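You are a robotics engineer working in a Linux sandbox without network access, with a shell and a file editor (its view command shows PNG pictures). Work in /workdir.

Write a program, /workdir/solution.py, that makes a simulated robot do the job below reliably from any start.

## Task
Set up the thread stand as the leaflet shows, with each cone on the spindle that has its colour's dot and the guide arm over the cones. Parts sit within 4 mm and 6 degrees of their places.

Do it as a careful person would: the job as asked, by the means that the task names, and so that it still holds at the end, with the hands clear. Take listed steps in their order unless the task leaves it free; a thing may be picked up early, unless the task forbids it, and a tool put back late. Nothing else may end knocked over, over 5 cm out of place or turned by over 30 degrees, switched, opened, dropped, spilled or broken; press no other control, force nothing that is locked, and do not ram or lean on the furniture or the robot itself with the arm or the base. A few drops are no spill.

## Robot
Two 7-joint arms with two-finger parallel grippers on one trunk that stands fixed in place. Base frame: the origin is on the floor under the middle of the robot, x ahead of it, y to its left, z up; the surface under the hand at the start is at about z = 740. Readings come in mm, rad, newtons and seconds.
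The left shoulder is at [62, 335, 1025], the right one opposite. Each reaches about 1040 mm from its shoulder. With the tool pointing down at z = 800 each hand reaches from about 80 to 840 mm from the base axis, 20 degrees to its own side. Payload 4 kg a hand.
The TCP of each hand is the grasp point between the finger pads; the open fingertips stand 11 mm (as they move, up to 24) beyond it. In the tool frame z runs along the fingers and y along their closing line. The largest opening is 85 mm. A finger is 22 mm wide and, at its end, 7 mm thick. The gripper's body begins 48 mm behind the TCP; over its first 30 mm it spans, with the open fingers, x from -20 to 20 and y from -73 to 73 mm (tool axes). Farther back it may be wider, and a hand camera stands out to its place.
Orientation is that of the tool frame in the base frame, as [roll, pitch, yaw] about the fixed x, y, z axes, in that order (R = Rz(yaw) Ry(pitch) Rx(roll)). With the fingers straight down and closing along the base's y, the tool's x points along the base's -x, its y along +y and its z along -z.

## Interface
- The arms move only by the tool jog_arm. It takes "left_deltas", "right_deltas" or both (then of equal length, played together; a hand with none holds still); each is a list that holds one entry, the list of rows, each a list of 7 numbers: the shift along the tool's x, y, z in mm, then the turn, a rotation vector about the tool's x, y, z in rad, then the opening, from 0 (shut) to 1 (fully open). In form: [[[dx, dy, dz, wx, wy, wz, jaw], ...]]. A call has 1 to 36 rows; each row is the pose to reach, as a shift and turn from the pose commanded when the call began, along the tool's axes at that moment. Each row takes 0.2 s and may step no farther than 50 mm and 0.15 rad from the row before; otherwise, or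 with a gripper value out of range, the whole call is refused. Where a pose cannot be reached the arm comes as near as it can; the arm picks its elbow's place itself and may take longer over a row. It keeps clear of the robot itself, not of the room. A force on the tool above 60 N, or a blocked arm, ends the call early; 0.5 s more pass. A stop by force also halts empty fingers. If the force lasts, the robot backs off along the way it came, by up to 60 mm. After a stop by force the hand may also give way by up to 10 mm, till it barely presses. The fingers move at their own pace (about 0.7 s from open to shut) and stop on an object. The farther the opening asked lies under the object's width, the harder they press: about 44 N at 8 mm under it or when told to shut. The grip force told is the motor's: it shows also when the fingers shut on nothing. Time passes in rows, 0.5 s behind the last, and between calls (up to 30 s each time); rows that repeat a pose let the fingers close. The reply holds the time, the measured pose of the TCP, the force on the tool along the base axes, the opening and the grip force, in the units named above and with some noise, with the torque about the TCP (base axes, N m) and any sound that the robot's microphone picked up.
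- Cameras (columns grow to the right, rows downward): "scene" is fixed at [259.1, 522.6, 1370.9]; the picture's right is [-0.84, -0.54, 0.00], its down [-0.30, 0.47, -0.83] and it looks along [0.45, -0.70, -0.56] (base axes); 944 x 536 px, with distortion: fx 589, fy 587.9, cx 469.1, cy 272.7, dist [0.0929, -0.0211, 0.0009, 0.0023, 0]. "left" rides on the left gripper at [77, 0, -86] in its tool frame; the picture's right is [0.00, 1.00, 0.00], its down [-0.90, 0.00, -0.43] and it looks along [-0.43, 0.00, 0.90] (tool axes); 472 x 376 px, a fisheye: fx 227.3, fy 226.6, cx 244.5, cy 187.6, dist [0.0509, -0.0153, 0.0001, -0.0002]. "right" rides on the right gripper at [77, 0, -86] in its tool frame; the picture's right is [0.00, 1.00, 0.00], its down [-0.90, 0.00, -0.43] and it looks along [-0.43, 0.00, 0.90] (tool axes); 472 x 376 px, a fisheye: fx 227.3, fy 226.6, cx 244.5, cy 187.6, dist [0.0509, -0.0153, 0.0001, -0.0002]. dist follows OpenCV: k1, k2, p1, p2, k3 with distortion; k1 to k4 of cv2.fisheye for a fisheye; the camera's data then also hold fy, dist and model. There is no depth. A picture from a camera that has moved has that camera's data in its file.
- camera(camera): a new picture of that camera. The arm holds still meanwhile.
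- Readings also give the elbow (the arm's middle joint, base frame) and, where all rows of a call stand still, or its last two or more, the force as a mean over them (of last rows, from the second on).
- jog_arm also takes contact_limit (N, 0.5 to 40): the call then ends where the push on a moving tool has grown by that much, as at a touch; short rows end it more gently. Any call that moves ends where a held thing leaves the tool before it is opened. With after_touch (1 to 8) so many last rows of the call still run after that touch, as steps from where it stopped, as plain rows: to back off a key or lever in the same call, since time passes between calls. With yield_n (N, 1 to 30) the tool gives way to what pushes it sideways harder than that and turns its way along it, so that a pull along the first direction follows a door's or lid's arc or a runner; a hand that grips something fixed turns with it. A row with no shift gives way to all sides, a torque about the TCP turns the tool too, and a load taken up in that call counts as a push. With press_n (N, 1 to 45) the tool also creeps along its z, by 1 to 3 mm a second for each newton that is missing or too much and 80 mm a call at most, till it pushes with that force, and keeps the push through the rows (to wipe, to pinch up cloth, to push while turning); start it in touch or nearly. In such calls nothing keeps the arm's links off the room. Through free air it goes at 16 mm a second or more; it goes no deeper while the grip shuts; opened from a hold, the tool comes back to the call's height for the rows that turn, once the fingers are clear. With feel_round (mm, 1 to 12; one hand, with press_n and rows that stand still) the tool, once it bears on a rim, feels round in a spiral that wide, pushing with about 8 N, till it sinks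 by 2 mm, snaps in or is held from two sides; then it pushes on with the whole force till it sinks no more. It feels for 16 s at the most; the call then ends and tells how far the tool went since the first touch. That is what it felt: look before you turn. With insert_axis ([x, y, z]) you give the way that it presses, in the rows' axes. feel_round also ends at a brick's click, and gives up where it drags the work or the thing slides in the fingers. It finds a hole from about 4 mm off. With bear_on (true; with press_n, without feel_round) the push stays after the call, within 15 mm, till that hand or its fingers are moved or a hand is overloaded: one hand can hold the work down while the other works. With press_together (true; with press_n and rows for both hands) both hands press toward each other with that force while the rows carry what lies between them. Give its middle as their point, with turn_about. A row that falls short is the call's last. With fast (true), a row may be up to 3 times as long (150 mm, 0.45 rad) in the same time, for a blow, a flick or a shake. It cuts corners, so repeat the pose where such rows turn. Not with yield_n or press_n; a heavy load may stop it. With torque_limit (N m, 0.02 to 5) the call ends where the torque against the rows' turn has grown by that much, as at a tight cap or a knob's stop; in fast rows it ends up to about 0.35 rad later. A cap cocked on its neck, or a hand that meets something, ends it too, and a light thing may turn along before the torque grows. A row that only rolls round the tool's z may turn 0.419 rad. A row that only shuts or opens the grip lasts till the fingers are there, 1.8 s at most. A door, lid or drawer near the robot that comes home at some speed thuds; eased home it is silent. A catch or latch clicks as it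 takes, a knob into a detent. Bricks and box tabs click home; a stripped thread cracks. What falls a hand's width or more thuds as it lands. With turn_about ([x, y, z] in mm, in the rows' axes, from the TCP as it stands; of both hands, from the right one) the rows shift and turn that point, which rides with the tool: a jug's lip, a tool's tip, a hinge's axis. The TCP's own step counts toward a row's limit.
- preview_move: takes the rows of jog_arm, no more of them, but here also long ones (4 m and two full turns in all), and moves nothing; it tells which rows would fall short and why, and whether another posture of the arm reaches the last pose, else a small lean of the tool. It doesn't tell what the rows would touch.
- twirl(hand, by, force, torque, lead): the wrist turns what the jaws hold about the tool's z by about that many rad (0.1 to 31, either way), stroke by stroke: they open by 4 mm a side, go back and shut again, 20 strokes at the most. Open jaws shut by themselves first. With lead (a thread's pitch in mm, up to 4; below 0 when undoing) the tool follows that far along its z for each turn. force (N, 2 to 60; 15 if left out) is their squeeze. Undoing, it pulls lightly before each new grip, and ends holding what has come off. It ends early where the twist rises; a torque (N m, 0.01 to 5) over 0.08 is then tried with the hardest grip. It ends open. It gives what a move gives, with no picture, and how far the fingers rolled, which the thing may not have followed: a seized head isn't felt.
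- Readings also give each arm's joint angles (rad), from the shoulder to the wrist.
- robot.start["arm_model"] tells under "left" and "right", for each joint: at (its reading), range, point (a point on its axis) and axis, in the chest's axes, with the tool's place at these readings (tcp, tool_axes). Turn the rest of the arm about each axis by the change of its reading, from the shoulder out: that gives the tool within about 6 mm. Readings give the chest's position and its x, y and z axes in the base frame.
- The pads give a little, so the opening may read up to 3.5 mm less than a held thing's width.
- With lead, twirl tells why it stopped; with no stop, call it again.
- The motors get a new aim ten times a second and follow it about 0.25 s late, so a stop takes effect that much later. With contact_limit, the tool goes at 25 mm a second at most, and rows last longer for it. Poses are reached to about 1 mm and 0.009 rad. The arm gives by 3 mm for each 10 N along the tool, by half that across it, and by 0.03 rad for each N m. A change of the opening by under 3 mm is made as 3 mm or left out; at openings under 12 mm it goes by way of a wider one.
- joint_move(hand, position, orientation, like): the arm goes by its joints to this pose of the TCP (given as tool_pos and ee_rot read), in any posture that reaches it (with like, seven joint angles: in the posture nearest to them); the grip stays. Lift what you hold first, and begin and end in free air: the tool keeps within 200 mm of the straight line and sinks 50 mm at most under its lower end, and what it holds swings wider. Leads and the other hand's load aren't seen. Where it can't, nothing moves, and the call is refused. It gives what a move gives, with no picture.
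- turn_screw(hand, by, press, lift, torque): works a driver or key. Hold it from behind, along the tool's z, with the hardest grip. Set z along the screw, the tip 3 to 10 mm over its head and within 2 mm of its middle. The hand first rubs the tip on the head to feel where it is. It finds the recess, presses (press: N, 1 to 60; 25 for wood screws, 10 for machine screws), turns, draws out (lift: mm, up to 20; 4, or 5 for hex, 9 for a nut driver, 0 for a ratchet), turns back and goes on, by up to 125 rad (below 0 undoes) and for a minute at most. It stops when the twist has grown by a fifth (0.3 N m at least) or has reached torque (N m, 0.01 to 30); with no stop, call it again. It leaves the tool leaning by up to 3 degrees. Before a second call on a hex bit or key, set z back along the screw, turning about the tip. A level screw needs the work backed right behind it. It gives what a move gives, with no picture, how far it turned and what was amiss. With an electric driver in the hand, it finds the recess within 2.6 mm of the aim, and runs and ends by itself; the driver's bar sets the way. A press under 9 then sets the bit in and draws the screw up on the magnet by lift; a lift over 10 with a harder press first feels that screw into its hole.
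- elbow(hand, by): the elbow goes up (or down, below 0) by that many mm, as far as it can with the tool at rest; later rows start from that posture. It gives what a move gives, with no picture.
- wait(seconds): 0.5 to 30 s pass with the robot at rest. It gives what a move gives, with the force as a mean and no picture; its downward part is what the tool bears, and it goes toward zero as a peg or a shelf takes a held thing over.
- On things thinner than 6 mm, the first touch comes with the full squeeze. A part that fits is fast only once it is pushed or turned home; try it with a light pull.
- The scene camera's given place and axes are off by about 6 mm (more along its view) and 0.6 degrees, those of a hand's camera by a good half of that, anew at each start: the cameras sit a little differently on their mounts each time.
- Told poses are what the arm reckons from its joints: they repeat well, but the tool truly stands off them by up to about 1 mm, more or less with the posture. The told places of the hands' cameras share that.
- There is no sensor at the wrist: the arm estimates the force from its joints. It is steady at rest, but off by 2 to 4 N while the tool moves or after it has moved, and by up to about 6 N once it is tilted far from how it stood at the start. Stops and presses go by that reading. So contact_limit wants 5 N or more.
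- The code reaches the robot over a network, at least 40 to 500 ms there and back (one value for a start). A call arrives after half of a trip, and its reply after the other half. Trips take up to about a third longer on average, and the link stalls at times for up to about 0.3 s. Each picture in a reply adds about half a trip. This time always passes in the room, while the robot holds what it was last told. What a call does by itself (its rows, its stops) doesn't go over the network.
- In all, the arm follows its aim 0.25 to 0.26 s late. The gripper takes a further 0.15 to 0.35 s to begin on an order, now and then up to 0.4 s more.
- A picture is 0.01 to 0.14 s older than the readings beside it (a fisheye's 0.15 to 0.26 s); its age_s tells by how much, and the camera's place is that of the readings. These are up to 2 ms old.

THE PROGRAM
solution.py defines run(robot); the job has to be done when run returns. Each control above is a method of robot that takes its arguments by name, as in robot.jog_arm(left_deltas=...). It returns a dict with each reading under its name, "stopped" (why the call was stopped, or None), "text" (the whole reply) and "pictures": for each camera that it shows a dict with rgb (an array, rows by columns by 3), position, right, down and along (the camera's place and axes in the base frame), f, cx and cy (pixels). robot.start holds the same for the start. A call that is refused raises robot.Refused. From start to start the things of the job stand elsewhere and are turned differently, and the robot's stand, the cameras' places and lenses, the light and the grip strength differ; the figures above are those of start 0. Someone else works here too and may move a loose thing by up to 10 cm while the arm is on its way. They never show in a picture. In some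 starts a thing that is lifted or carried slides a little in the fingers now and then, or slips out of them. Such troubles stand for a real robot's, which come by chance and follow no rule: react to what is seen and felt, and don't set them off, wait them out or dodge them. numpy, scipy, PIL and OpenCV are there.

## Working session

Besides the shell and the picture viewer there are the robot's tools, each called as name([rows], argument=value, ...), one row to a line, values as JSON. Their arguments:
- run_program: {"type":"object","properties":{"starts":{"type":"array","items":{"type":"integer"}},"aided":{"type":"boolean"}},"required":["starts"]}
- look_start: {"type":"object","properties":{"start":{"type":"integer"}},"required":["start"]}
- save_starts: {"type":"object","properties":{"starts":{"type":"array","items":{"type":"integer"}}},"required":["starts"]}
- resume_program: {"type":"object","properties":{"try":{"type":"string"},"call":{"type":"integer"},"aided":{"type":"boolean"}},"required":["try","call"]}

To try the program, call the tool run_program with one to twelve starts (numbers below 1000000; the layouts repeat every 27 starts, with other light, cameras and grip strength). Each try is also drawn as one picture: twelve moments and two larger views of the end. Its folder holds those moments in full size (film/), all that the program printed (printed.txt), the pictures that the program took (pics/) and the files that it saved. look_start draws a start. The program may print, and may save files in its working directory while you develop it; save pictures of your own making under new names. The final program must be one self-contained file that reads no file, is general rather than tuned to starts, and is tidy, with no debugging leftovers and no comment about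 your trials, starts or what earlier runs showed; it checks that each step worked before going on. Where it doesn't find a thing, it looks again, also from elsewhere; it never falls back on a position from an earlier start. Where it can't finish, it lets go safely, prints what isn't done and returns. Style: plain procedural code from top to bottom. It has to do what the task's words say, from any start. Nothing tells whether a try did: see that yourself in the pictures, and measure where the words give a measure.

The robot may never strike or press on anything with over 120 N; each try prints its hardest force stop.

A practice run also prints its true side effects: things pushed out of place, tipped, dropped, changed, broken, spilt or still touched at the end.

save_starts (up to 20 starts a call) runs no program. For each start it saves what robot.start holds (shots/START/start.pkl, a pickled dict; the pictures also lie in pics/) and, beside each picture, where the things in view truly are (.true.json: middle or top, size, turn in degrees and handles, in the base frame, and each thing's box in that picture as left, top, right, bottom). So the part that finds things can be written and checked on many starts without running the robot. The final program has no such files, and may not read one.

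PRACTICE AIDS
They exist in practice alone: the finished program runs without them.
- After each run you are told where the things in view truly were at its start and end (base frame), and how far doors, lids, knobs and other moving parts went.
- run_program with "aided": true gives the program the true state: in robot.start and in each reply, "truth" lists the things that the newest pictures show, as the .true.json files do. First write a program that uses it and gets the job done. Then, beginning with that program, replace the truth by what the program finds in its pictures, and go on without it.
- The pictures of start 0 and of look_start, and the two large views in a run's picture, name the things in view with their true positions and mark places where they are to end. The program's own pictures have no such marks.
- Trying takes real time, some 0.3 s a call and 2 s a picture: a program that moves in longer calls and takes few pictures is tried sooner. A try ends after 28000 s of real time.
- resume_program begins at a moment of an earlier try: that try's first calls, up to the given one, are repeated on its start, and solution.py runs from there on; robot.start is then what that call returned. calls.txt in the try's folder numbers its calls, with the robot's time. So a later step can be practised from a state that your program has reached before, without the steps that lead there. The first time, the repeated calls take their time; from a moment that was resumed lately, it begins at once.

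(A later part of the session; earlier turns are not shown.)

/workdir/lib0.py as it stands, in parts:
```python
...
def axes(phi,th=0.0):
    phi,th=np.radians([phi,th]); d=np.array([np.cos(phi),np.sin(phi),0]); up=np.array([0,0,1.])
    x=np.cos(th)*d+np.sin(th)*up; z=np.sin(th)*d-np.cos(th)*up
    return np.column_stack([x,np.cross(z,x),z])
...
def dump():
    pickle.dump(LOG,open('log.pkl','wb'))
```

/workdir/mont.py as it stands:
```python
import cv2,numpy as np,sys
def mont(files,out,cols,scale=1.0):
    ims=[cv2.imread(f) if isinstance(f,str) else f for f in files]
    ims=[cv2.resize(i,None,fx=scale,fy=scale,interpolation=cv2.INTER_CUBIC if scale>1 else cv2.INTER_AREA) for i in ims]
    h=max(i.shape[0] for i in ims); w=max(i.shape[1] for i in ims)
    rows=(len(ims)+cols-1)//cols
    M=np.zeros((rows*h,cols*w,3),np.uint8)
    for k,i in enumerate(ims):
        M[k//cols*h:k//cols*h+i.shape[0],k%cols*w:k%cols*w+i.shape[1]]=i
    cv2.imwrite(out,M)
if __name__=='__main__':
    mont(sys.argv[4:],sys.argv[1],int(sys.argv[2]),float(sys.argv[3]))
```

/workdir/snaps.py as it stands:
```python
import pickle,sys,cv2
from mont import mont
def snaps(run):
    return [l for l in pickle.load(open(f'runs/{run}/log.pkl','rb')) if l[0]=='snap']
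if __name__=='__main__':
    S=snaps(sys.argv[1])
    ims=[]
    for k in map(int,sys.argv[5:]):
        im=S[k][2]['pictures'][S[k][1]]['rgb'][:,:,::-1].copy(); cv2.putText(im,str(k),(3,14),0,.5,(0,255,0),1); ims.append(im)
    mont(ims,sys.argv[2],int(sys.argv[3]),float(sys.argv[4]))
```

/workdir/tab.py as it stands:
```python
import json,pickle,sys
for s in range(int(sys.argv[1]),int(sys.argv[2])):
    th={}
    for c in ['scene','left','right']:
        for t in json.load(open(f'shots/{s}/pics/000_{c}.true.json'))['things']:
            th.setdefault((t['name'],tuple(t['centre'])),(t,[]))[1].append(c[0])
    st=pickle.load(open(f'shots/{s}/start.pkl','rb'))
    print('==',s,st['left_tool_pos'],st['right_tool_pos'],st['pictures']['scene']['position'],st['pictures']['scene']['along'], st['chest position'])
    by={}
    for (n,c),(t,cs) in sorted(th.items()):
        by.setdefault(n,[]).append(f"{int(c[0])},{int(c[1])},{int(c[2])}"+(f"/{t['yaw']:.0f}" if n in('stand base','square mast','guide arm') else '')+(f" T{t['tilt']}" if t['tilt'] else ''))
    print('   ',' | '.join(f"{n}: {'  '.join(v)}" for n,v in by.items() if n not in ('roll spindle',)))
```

View /workdir/v/a.png

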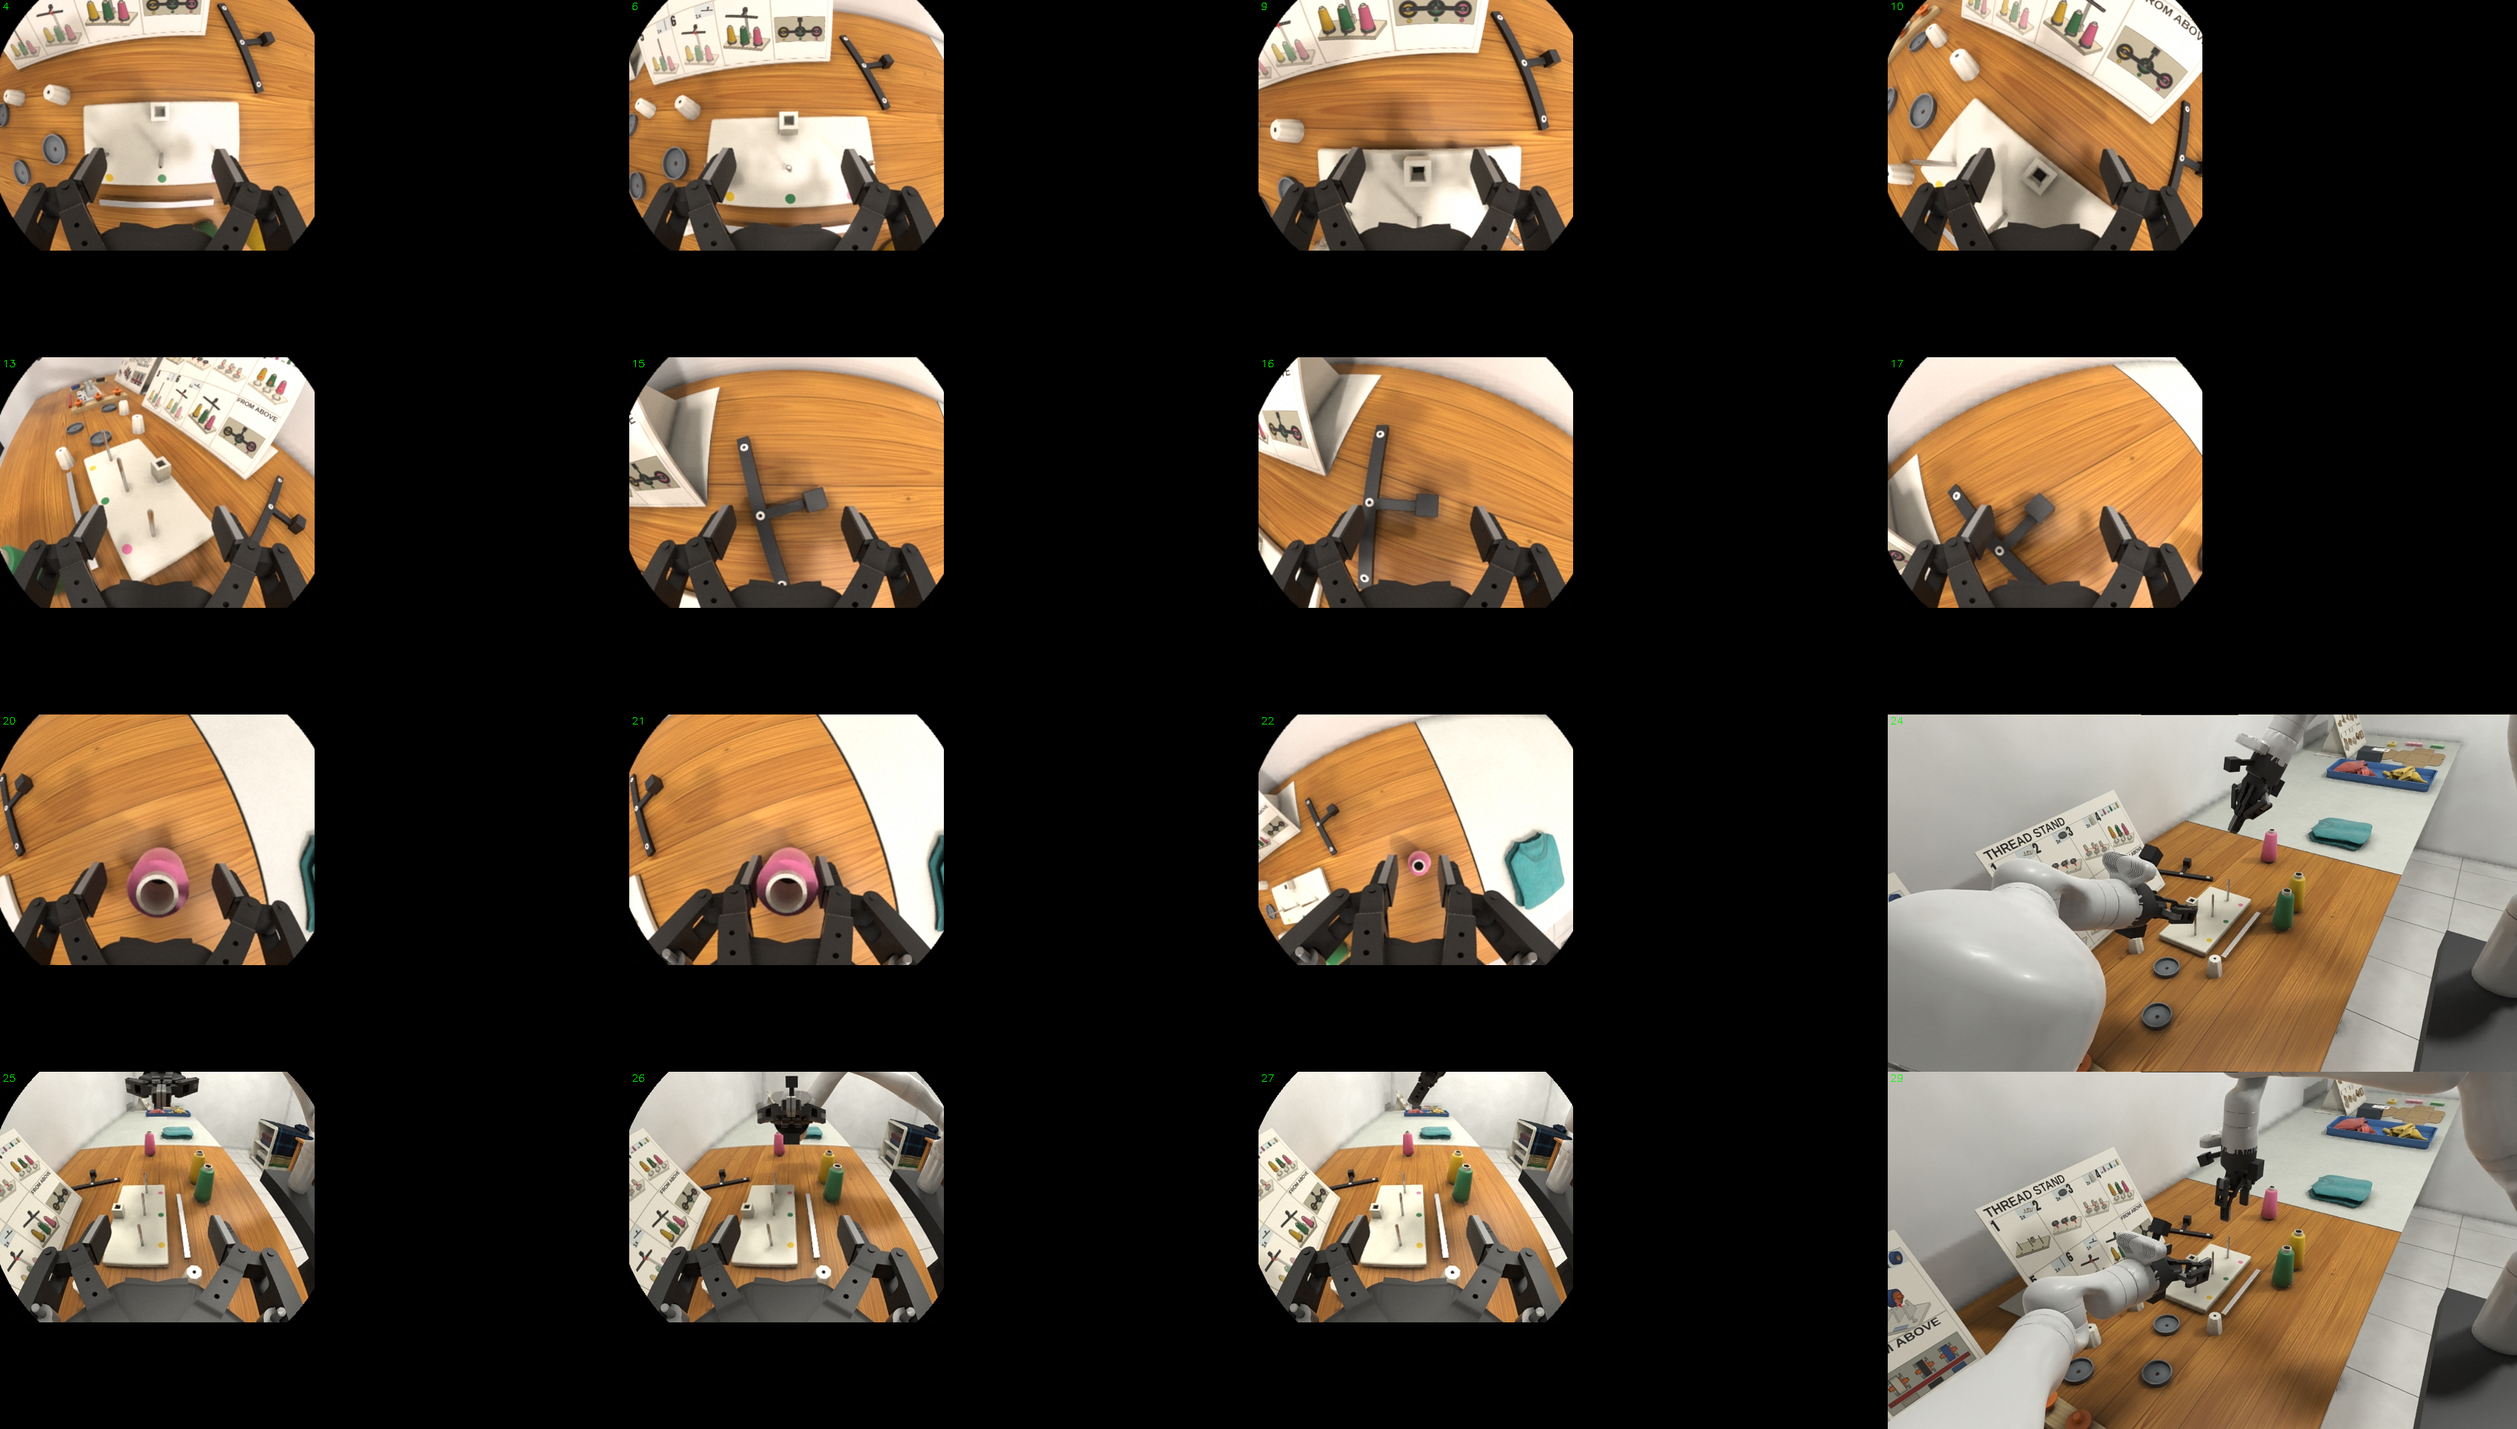

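```bash
cd /workdir; grep '^mv' runs/005_start0/printed.txt | sed 's/None//; s/  */ /g' | cut -c1-330 | sed -n '25,28p'; python3 -c "
import pickle
L=[l for l in pickle.load(open('runs/005_start0/log.pkl','rb')) if l[0]=='move']
print(L[25][2]['text'][-500:]);print(L[26][2]['text'][-500:])
"; python3 snaps.py 005_start0 v/a.png 2 2 20 21 28 30
```

```text
mv r [ 680. -563. 820.] e [ 0. -0.5 -0.3] [-0.002 -0.005 0.002] t 52.9 F [0.0, 0.1, 0.2] gap 85.1 0.1 q [ 0.13 0.94 0.86 1.65 1.72 -0.62 -2.03]
mv r [ 680. -563. 820.] e [-0.3 -0.4 0. ] [ 0. -0.004 0.003] t 55.7 F [0.3, -0.1, -0.5] gap 44.6 43.3 q [ 0.13 0.94 0.86 1.65 1.72 -0.62 -2.04]
mv r [ 680. -563. 1000.] e [-0.7 -0.7 0. ] [-0.001 -0.003 0. ] stopped in row 5 (right hand): the held thing left the tool; the commanded pose is now the measured one t 57.7 F [-0.4, 1.1, -0.7] gap 33.7 0.1 q [ 0.24 0.74 1.13 1.45 2.13 -0.95 -2.44]
mv r [ 620. -200. 1020.] e [-0.2 -0.8 -0.5] [-0.003 -0.003 0.005] t 60.4 F [-0.3, -1.5, 0.5] gap 0.0 33.3 q [ 0.44 0.53 0.73 1.49 2.23 -1.2 -1.57]
 [679.7, -563.4, 820.0]
right_ee_rot: [-3.14, -0.527, -0.347]
right_contact_force: [0.3, -0.1, -0.5]
right_mean force: [0.34, -0.03, -0.49]
right_ft_torque: [-0.06, -0.03, -0.05]
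right_finger_gap: 44.6
right_gripper_force: 43.3
right_joint angles: [0.131, 0.935, 0.86, 1.649, 1.723, -0.625, -2.035]
right_elbow: [400.1, -293.1, 1269.9]
right joints allow a turn about the tool's z of: [0.873, -6.109]
chest position: [0.1, -0.1, 1024.8]
chest axes: [[1.0, 0.0, 0.0], [0.0, 1.0, 0.0], [0.0, 0.0, 1.0]]
orce: [-0.4, 1.1, -0.7]
right_ft_torque: [-0.07, -0.09, -0.01]
right_finger_gap: 33.7
right_gripper_force: 0.1
right_joint angles: [0.241, 0.737, 1.129, 1.447, 2.135, -0.946, -2.438]
right_elbow: [341.0, -270.0, 1332.1]
right joints allow a turn about the tool's z of: [0.698, -6.109]
chest position: [0.1, -0.1, 1024.8]
chest axes: [[1.0, 0.0, 0.0], [0.0, 1.0, 0.0], [0.0, 0.0, 1.0]]
heard: thud
stopped in row 5 (right hand): the held thing left the tool; the commanded pose is now the measured one
```

View /workdir/v/a.png

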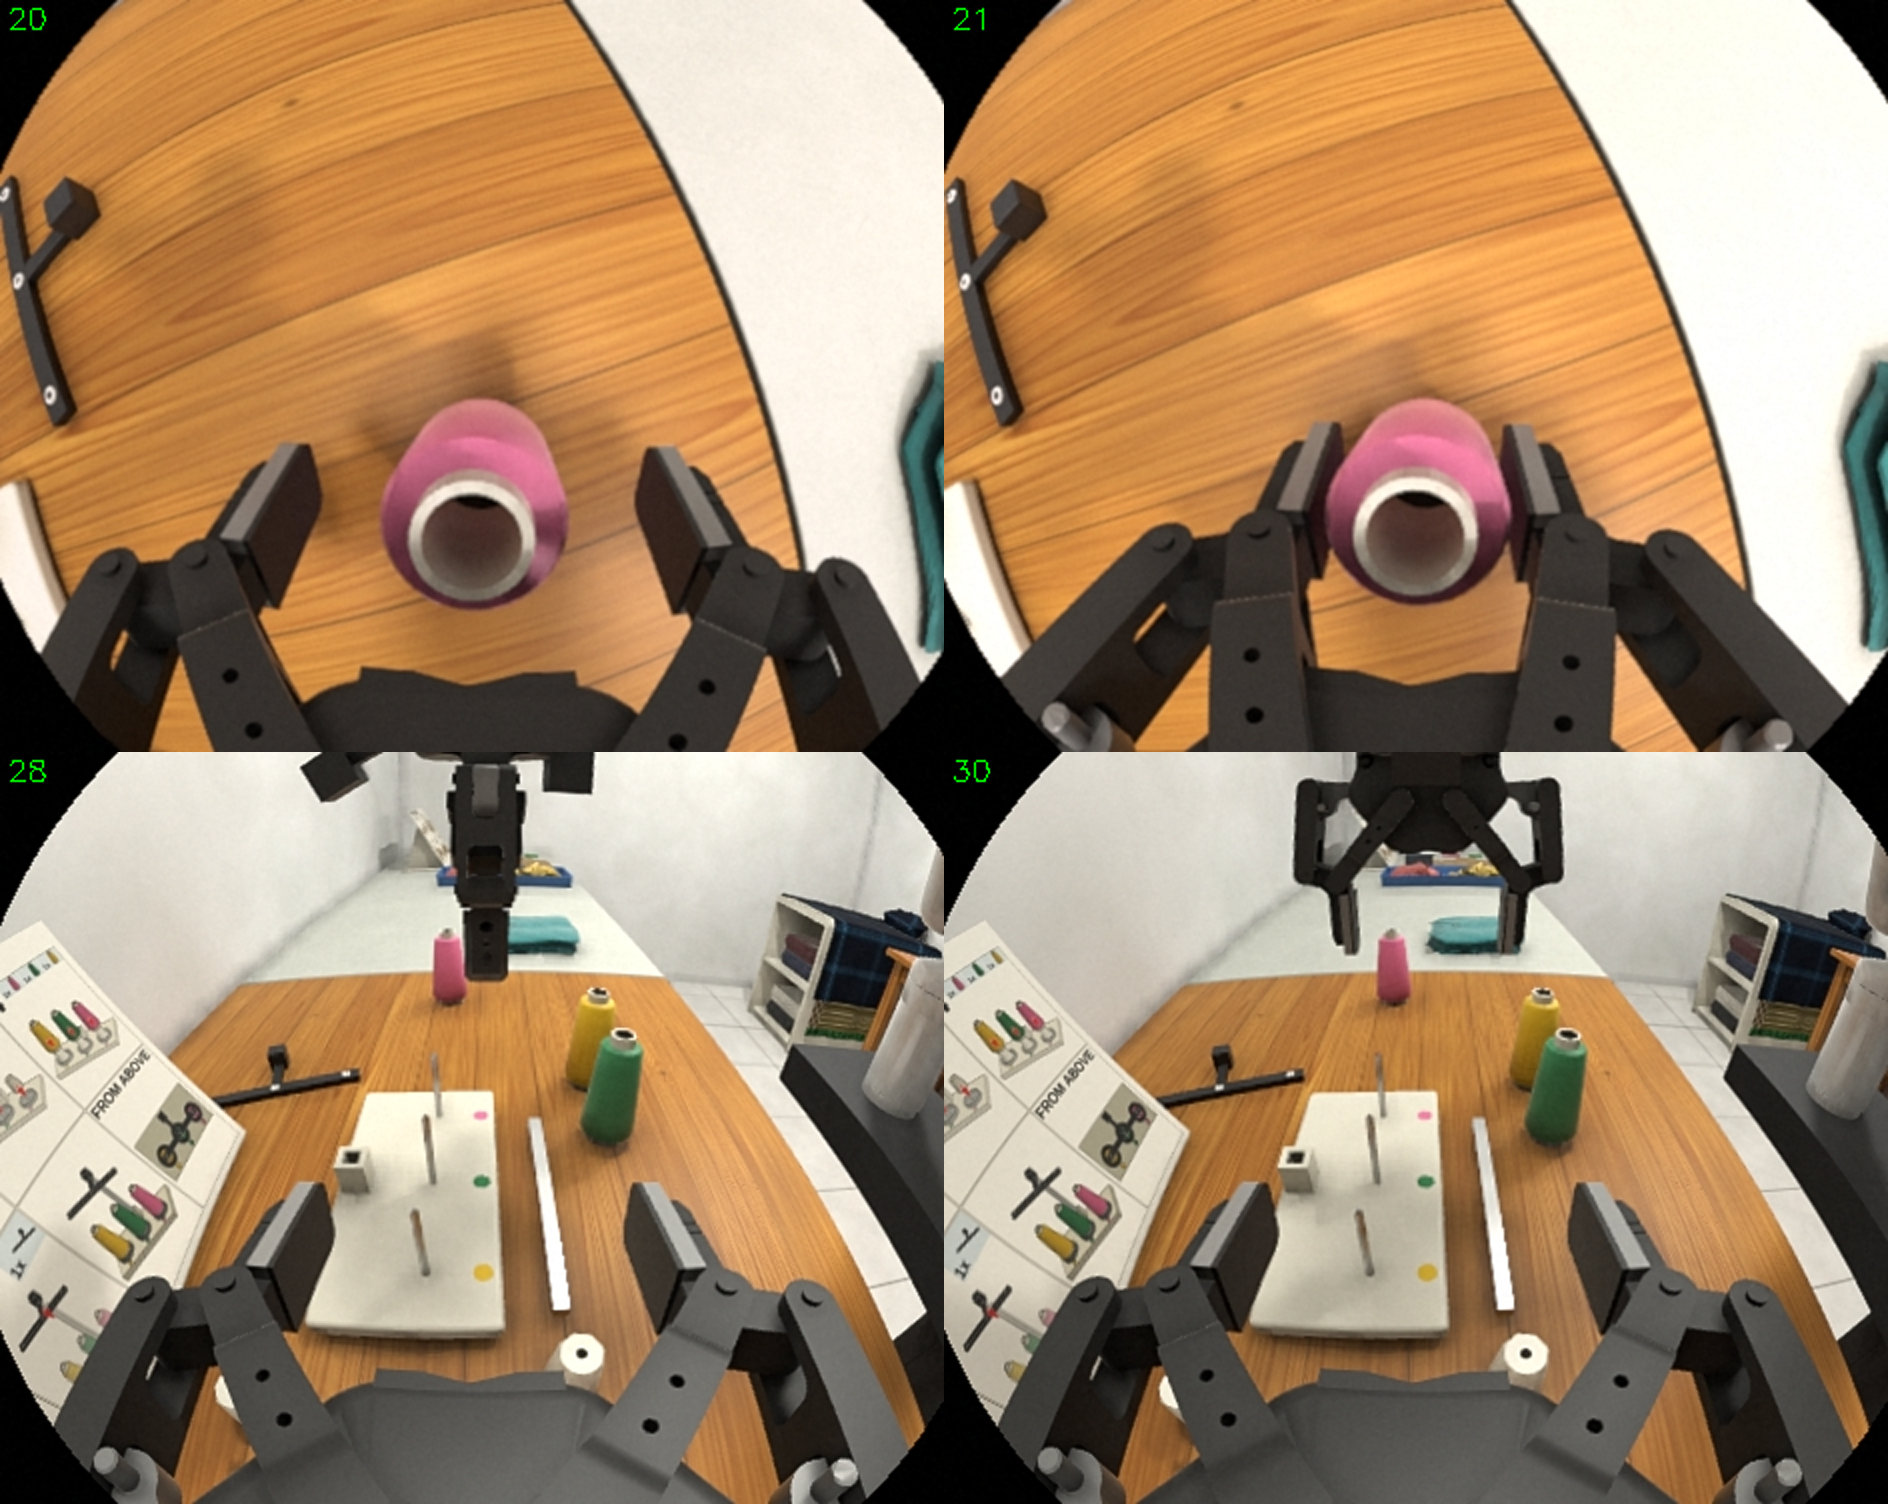

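```bash
cd /workdir
cat > g0.py <<'E'
import numpy as np, cv2, pickle
from scipy.spatial.transform import Rotation as Rot
from scipy.optimize import least_squares
def mkview(p,hand):
    return dict(hand=hand,img=p['rgb'].astype(np.float32),pos=np.array(p['position'],float),R=Rot.from_matrix(np.column_stack([p['right'],p['down'],p['along']])).as_matrix(),f=np.array([p['f'],p['fy']]),c=np.array([p['cx'],p['cy']]),k=np.array(p['dist']))
def corr(v,e):
    w=dict(v); w['pos']=v['pos']+v['R']@e[:3]; w['R']=v['R']@Rot.from_rotvec(np.radians(e[3:])).as_matrix(); return w
def project(v,P):
    C=(P-v['pos'])@v['R']; r=np.hypot(C[...,0],C[...,1])+1e-9; t=np.arctan2(r,C[...,2]); k=v['k']; t2=t*t
    td=t*(1+t2*(k[0]+t2*(k[1]+t2*(k[2]+t2*k[3]))))
    return C[...,:2]*(td/r)[...,None]*v['f']+v['c']
def rays(v,uv):
    m=(uv-v['c'])/v['f']; td=np.linalg.norm(m,axis=-1)+1e-9; t=td.copy(); k=v['k']
    for _ in range(8):
        t2=t*t; t=td/(1+t2*(k[0]+t2*(k[1]+t2*(k[2]+t2*k[3]))))
    return np.concatenate([m*(np.sin(t)/td)[...,None],np.cos(t)[...,None]],-1)@v['R'].T
def sample(img,uv):
    return cv2.remap(img,uv[...,0].astype(np.float32),uv[...,1].astype(np.float32),cv2.INTER_CUBIC)
def plane(v,o,a,b,na,nb):
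    A,B=np.meshgrid(na,nb); return sample(v['img'],project(v,np.array(o)+A[...,None]*a+B[...,None]*b))
def load(run):
    out=[]
    for l in pickle.load(open(f'runs/{run}/log.pkl','rb')):
        if run=='004_start0': out.append(mkview(l[2]['pictures'][l[1]],l[1]))
        elif l[0]=='snap': out.append(mkview(l[2]['pictures'][l[1]],l[1]))
    return out
E
cat > t1.py <<'E'
from g0 import *
A=load('004_start0');B=load('005_start0')
V=[A[i] for i in range(6)]+[B[i] for i in list(range(14))+[23,25,28,33,34,35,36]]
def dots(v):
    hsv=cv2.cvtColor(v['img'].astype(np.uint8),cv2.COLOR_RGB2HSV); out={}
    for j,(name,y) in enumerate([('p',-85),('g',0),('y',85)]):
        c,s=np.cos(np.radians(2)),np.sin(np.radians(2))
        P=np.array([676-52*c-y*s,-178-52*s+y*c,756.])
        g=np.arange(-16,16,.25); im=plane(v,P,np.array([1.,0,0]),np.array([0,1.,0]),g,g)
        h=cv2.cvtColor(np.clip(im,0,255).astype(np.uint8),cv2.COLOR_RGB2HSV)
        H=h[...,0].astype(int); m=(h[...,1]>50)&(h[...,2]>60)&[(H>150),(H>50)&(H<95),(H>21)&(H<35)&(h[...,1]>90)][j]
        n,lab,st,ce=cv2.connectedComponentsWithStats(m.astype(np.uint8))
        if n<2: continue
        k=1+np.argmax(st[1:,4]); 
        if not(90<st[k,4]/16<190) or abs(st[k,2]-st[k,3])>5: continue
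        out[j]=(project(v,P+[g[0]+ce[k,0]*.25,g[0]+ce[k,1]*.25,0]),2*np.sqrt(st[k,4]/16/np.pi))
    return out
D=[dots(v) for v in V]
print([len(d) for d in D], np.median([x[1] for d in D for x in d.values()]))
def res(x):
    P=x[:9].reshape(3,3); r=[]
    for v,d in zip(V,D):
        w=corr(v,x[9:15] if v['hand']=='right' else x[15:21])
        for j,(uv,_) in d.items(): r+=list((project(w,P[j])-uv)*np.linalg.norm(P[j]-w['pos'])/227)
    return np.r_[r,x[9:]*np.tile([.1,.1,.1,1,1,1],2)]
x0=np.r_[627,-265,756,624,-180,756,621,-95,756,np.zeros(12)]
s=least_squares(res,x0,loss='soft_l1',f_scale=.5)
np.set_printoptions(precision=2,suppress=True,linewidth=150)
print(s.x[:9].reshape(3,3),s.x[9:15],s.x[15:]); print(np.std(s.fun), s.fun)
pickle.dump(s.x,open('he0.pkl','wb'))
E
python3 t1.py
```

```text
[1, 3, 3, 3, 3, 3, 3, 3, 3, 3, 2, 3, 2, 2, 2, 0, 0, 0, 3, 2, 3, 3, 3, 1, 1, 1, 2] 13.24040929638073
[[ 625.32 -265.14  757.89]
 [ 623.21 -179.65  757.89]
 [ 621.18  -94.28  757.93]] [ 3.    1.4   6.59 -0.19  0.08 -0.18] [ 3.38  5.02 -5.57  0.03  0.21  0.25]
0.4979172361087175 [-1.27 -0.77 -0.31 -0.54 -0.81 -0.68 -1.51 -0.66  0.31 -0.4   0.54  0.72  0.16  1.26  0.38  0.2   0.47 -0.34  0.54 -0.53 -0.8   0.01 -0.46 -0.12
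 -0.62 -0.08  0.27 -0.13  0.23 -0.21  0.02 -0.38 -0.14  0.34  0.11  0.32 -0.11  0.44  0.07  0.77 -0.06  0.42  0.34  1.14  0.38 -0.74  0.17 -0.59
  0.15 -0.57  0.4   0.41  0.24  0.18 -0.1   0.23  1.   -0.2   0.76 -0.1  -0.52  0.15 -0.3   0.47 -0.04  0.68 -0.13  0.23 -0.05  0.35  0.34 -0.53
  0.09 -0.14 -0.55  0.25 -2.03 -0.3  -1.84  0.71 -0.03 -0.03  0.01  0.01  0.15 -0.15  0.1  -0.31  0.25  0.13 -0.01  0.13 -0.21 -0.01 -0.09 -0.41
 -0.21 -0.41 -0.05 -0.3   0.01  0.05  0.16  0.19  0.05  0.06  0.46 -0.03  0.27  0.74 -0.66 -0.27 -0.02  0.13 -0.06  0.15  0.3   0.14  0.66 -0.19
  0.08 -0.18  0.34  0.5  -0.56  0.03  0.21  0.25]
```

```bash
cd /workdir; cat > t2.py <<'E'
from g0 import *
from mont import mont
A=load('004_start0');B=load('005_start0')
x=pickle.load(open('he0.pkl','rb'))
def cv_(v): return corr(v,x[9:15] if v['hand']=='right' else x[15:21])
A=[cv_(v) if v['hand']!='scene' else v for v in A];B=[cv_(v) if v['hand']!='scene' else v for v in B]
yaw=np.arctan2(x[7]-x[1],x[6]-x[0]); u=np.array([np.cos(yaw),np.sin(yaw),0]); w=np.array([u[1],-u[0],0]); up=np.array([0,0,1.])
o=x[3:6]+53*w; o[2]=0
def tile(v,o,a,b,ra,rb,s,name,grid=10):
    na=np.arange(*ra,1/s); nb=np.arange(rb[1],rb[0],-1/s)
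    im=np.clip(plane(v,o,a,b,na,nb),0,255)[:,:,::-1].astype(np.uint8).copy()
    for g in range(int(np.ceil(ra[0]/grid))*grid,ra[1],grid):
        for h in range(int(np.ceil(rb[0]/grid))*grid,rb[1],grid):
            cv2.circle(im,(int((g-ra[0])*s),int((rb[1]-h)*s)),1,(0,0,255) if g and h else (255,0,0),-1)
    cv2.putText(im,f'{name} {ra}{rb}',(3,14),0,.45,(0,255,0),1); return im
def side(v,c,ra,rb,s,name):
    d=c-v['pos']; d[2]=0; d/=np.linalg.norm(d)
    return tile(v,np.array([c[0],c[1],0]),np.cross(d,up),up,ra,rb,s,name)
if __name__=='__main__':
  print(o,np.degrees(yaw))
  ims=[tile(B[9],o+up*784,-u,w,(-25,25),(25,75),9,'sock784'),tile(B[10],o+up*784,-u,w,(-25,25),(25,75),9,'sock784'),tile(B[13],o+up*784,-u,w,(-25,25),(25,75),9,'sock784'),tile(A[4],o+up*784,-u,w,(-25,25),(25,75),9,'sock784'),
   tile(B[28],o+u*85.3,w,up,(-45,45),(745,835),5,'sp'),tile(B[13],o-u*85.3,w,up,(-45,45),(745,835),5,'sp'),tile(B[28],o+u*128,w,up,(-75,15),(715,805),5,'edge'),tile(B[28],o+u*12,w,up,(10,100),(715,805),5,'sock')]
  mont(ims,'v/a.png',4)
E
python3 t2.py
```

```text
[ 676.18958186 -178.37155436    0.        ] 91.38691484765305
```

View /workdir/v/a.png

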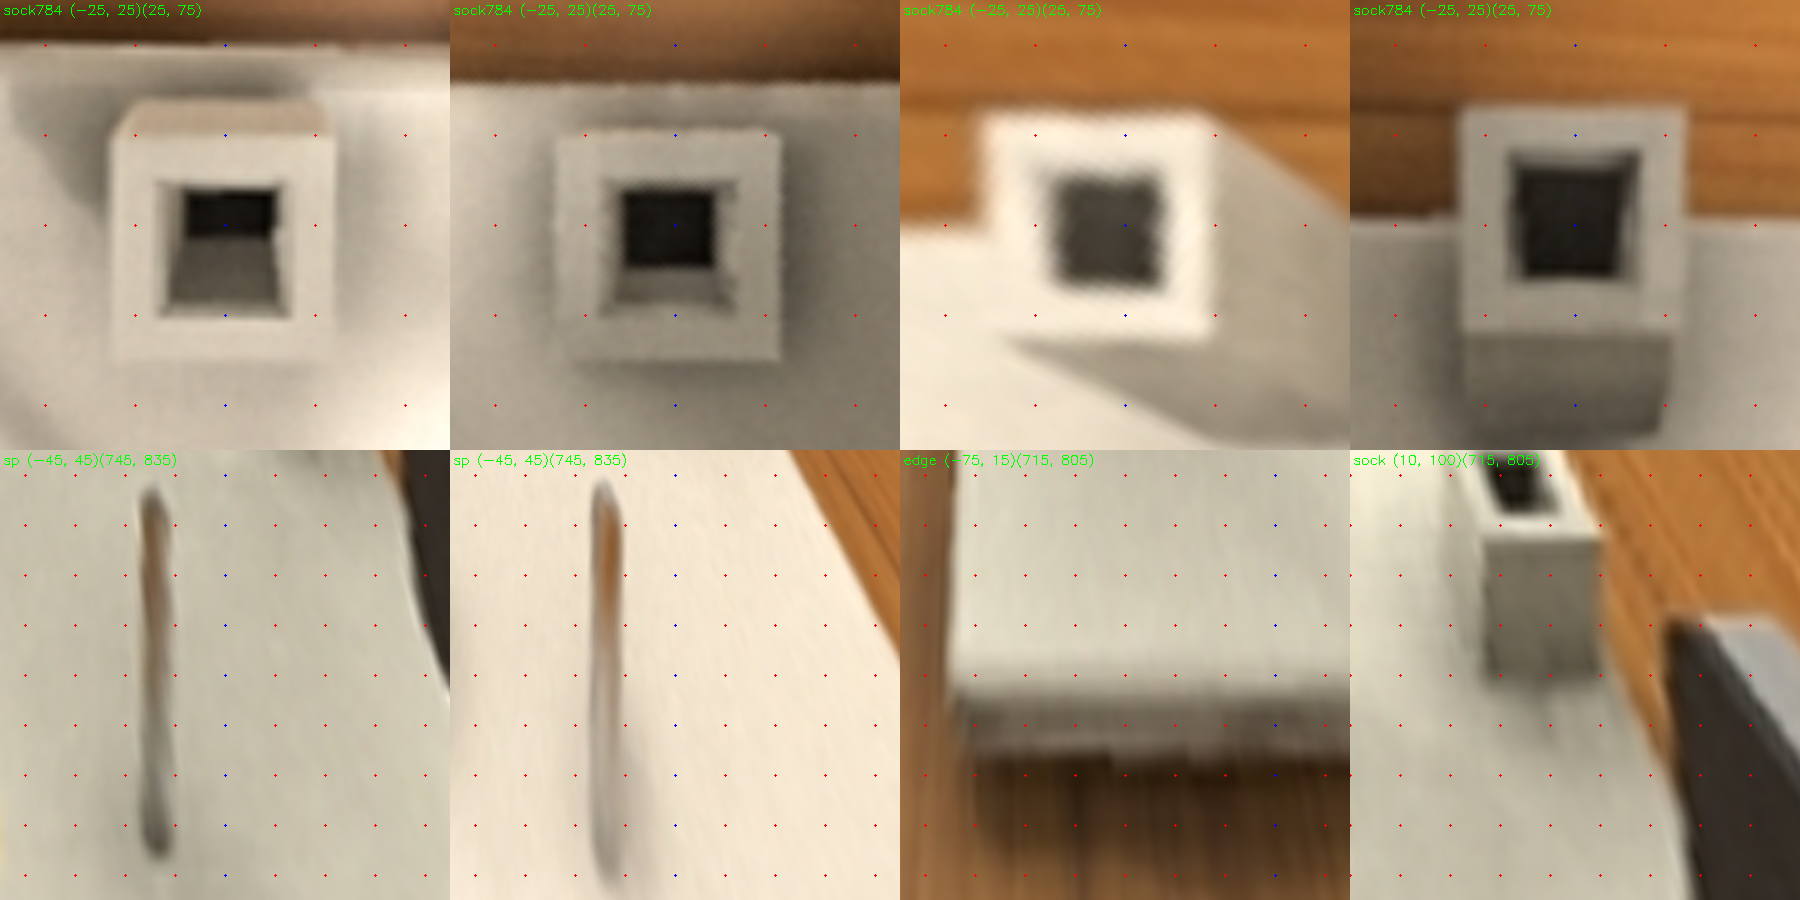

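```bash
cd /workdir; cat > t3.py <<'E'
from t2 import *
a=np.radians(-163); ua=np.array([np.cos(a),np.sin(a),0]); wa=np.array([-ua[1],ua[0],0]); oa=np.array([872,-359,0.])
X=np.array([1.,0,0]);Y=np.array([0,1.,0])
ims=[tile(B[15],oa+up*748,ua,wa,(-105,105),(-50,50),4.28,'arm748'),tile(B[16],oa+up*766,ua,wa,(-105,105),(-50,50),4.28,'arm766')]
mont(ims,'v/a1.png',2)
ims=[tile(B[42],np.array([598,139,751.]),X,Y,(-35,35),(-35,35),6.4,'dish751'),tile(B[39],np.array([766,142,782.]),X,Y,(-22,22),(-22,22),10.2,'hold782'),side(B[28],np.array([505,-259,0.]),(-65,65),(730,860),3.45,'cone'),tile(B[20],np.array([680,-563,850.]),X,Y,(-25,25),(-25,25),9,'cone850'),
 side(A[12],np.array([565,-25,0.]),(-35,35),(725,795),6.4,'holder'), tile(B[13],oa,wa,up,(-50,50),(700,800),4.5,'armside'),tile(B[28],oa,wa,up,(-50,50),(700,800),4.5,'armside'),side(B[27],np.array([680,-563,0.]),(-65,65),(730,860),3.45,'cone')]
mont(ims,'v/a2.png',4)
a1=cv2.imread('v/a1.png');a2=cv2.imread('v/a2.png');w_=min(a1.shape[1],a2.shape[1]);cv2.imwrite('v/a.png',np.vstack([a1[:,:w_],a2[:,:w_]]))
E
python3 t3.py
```

```text
(no output)
```

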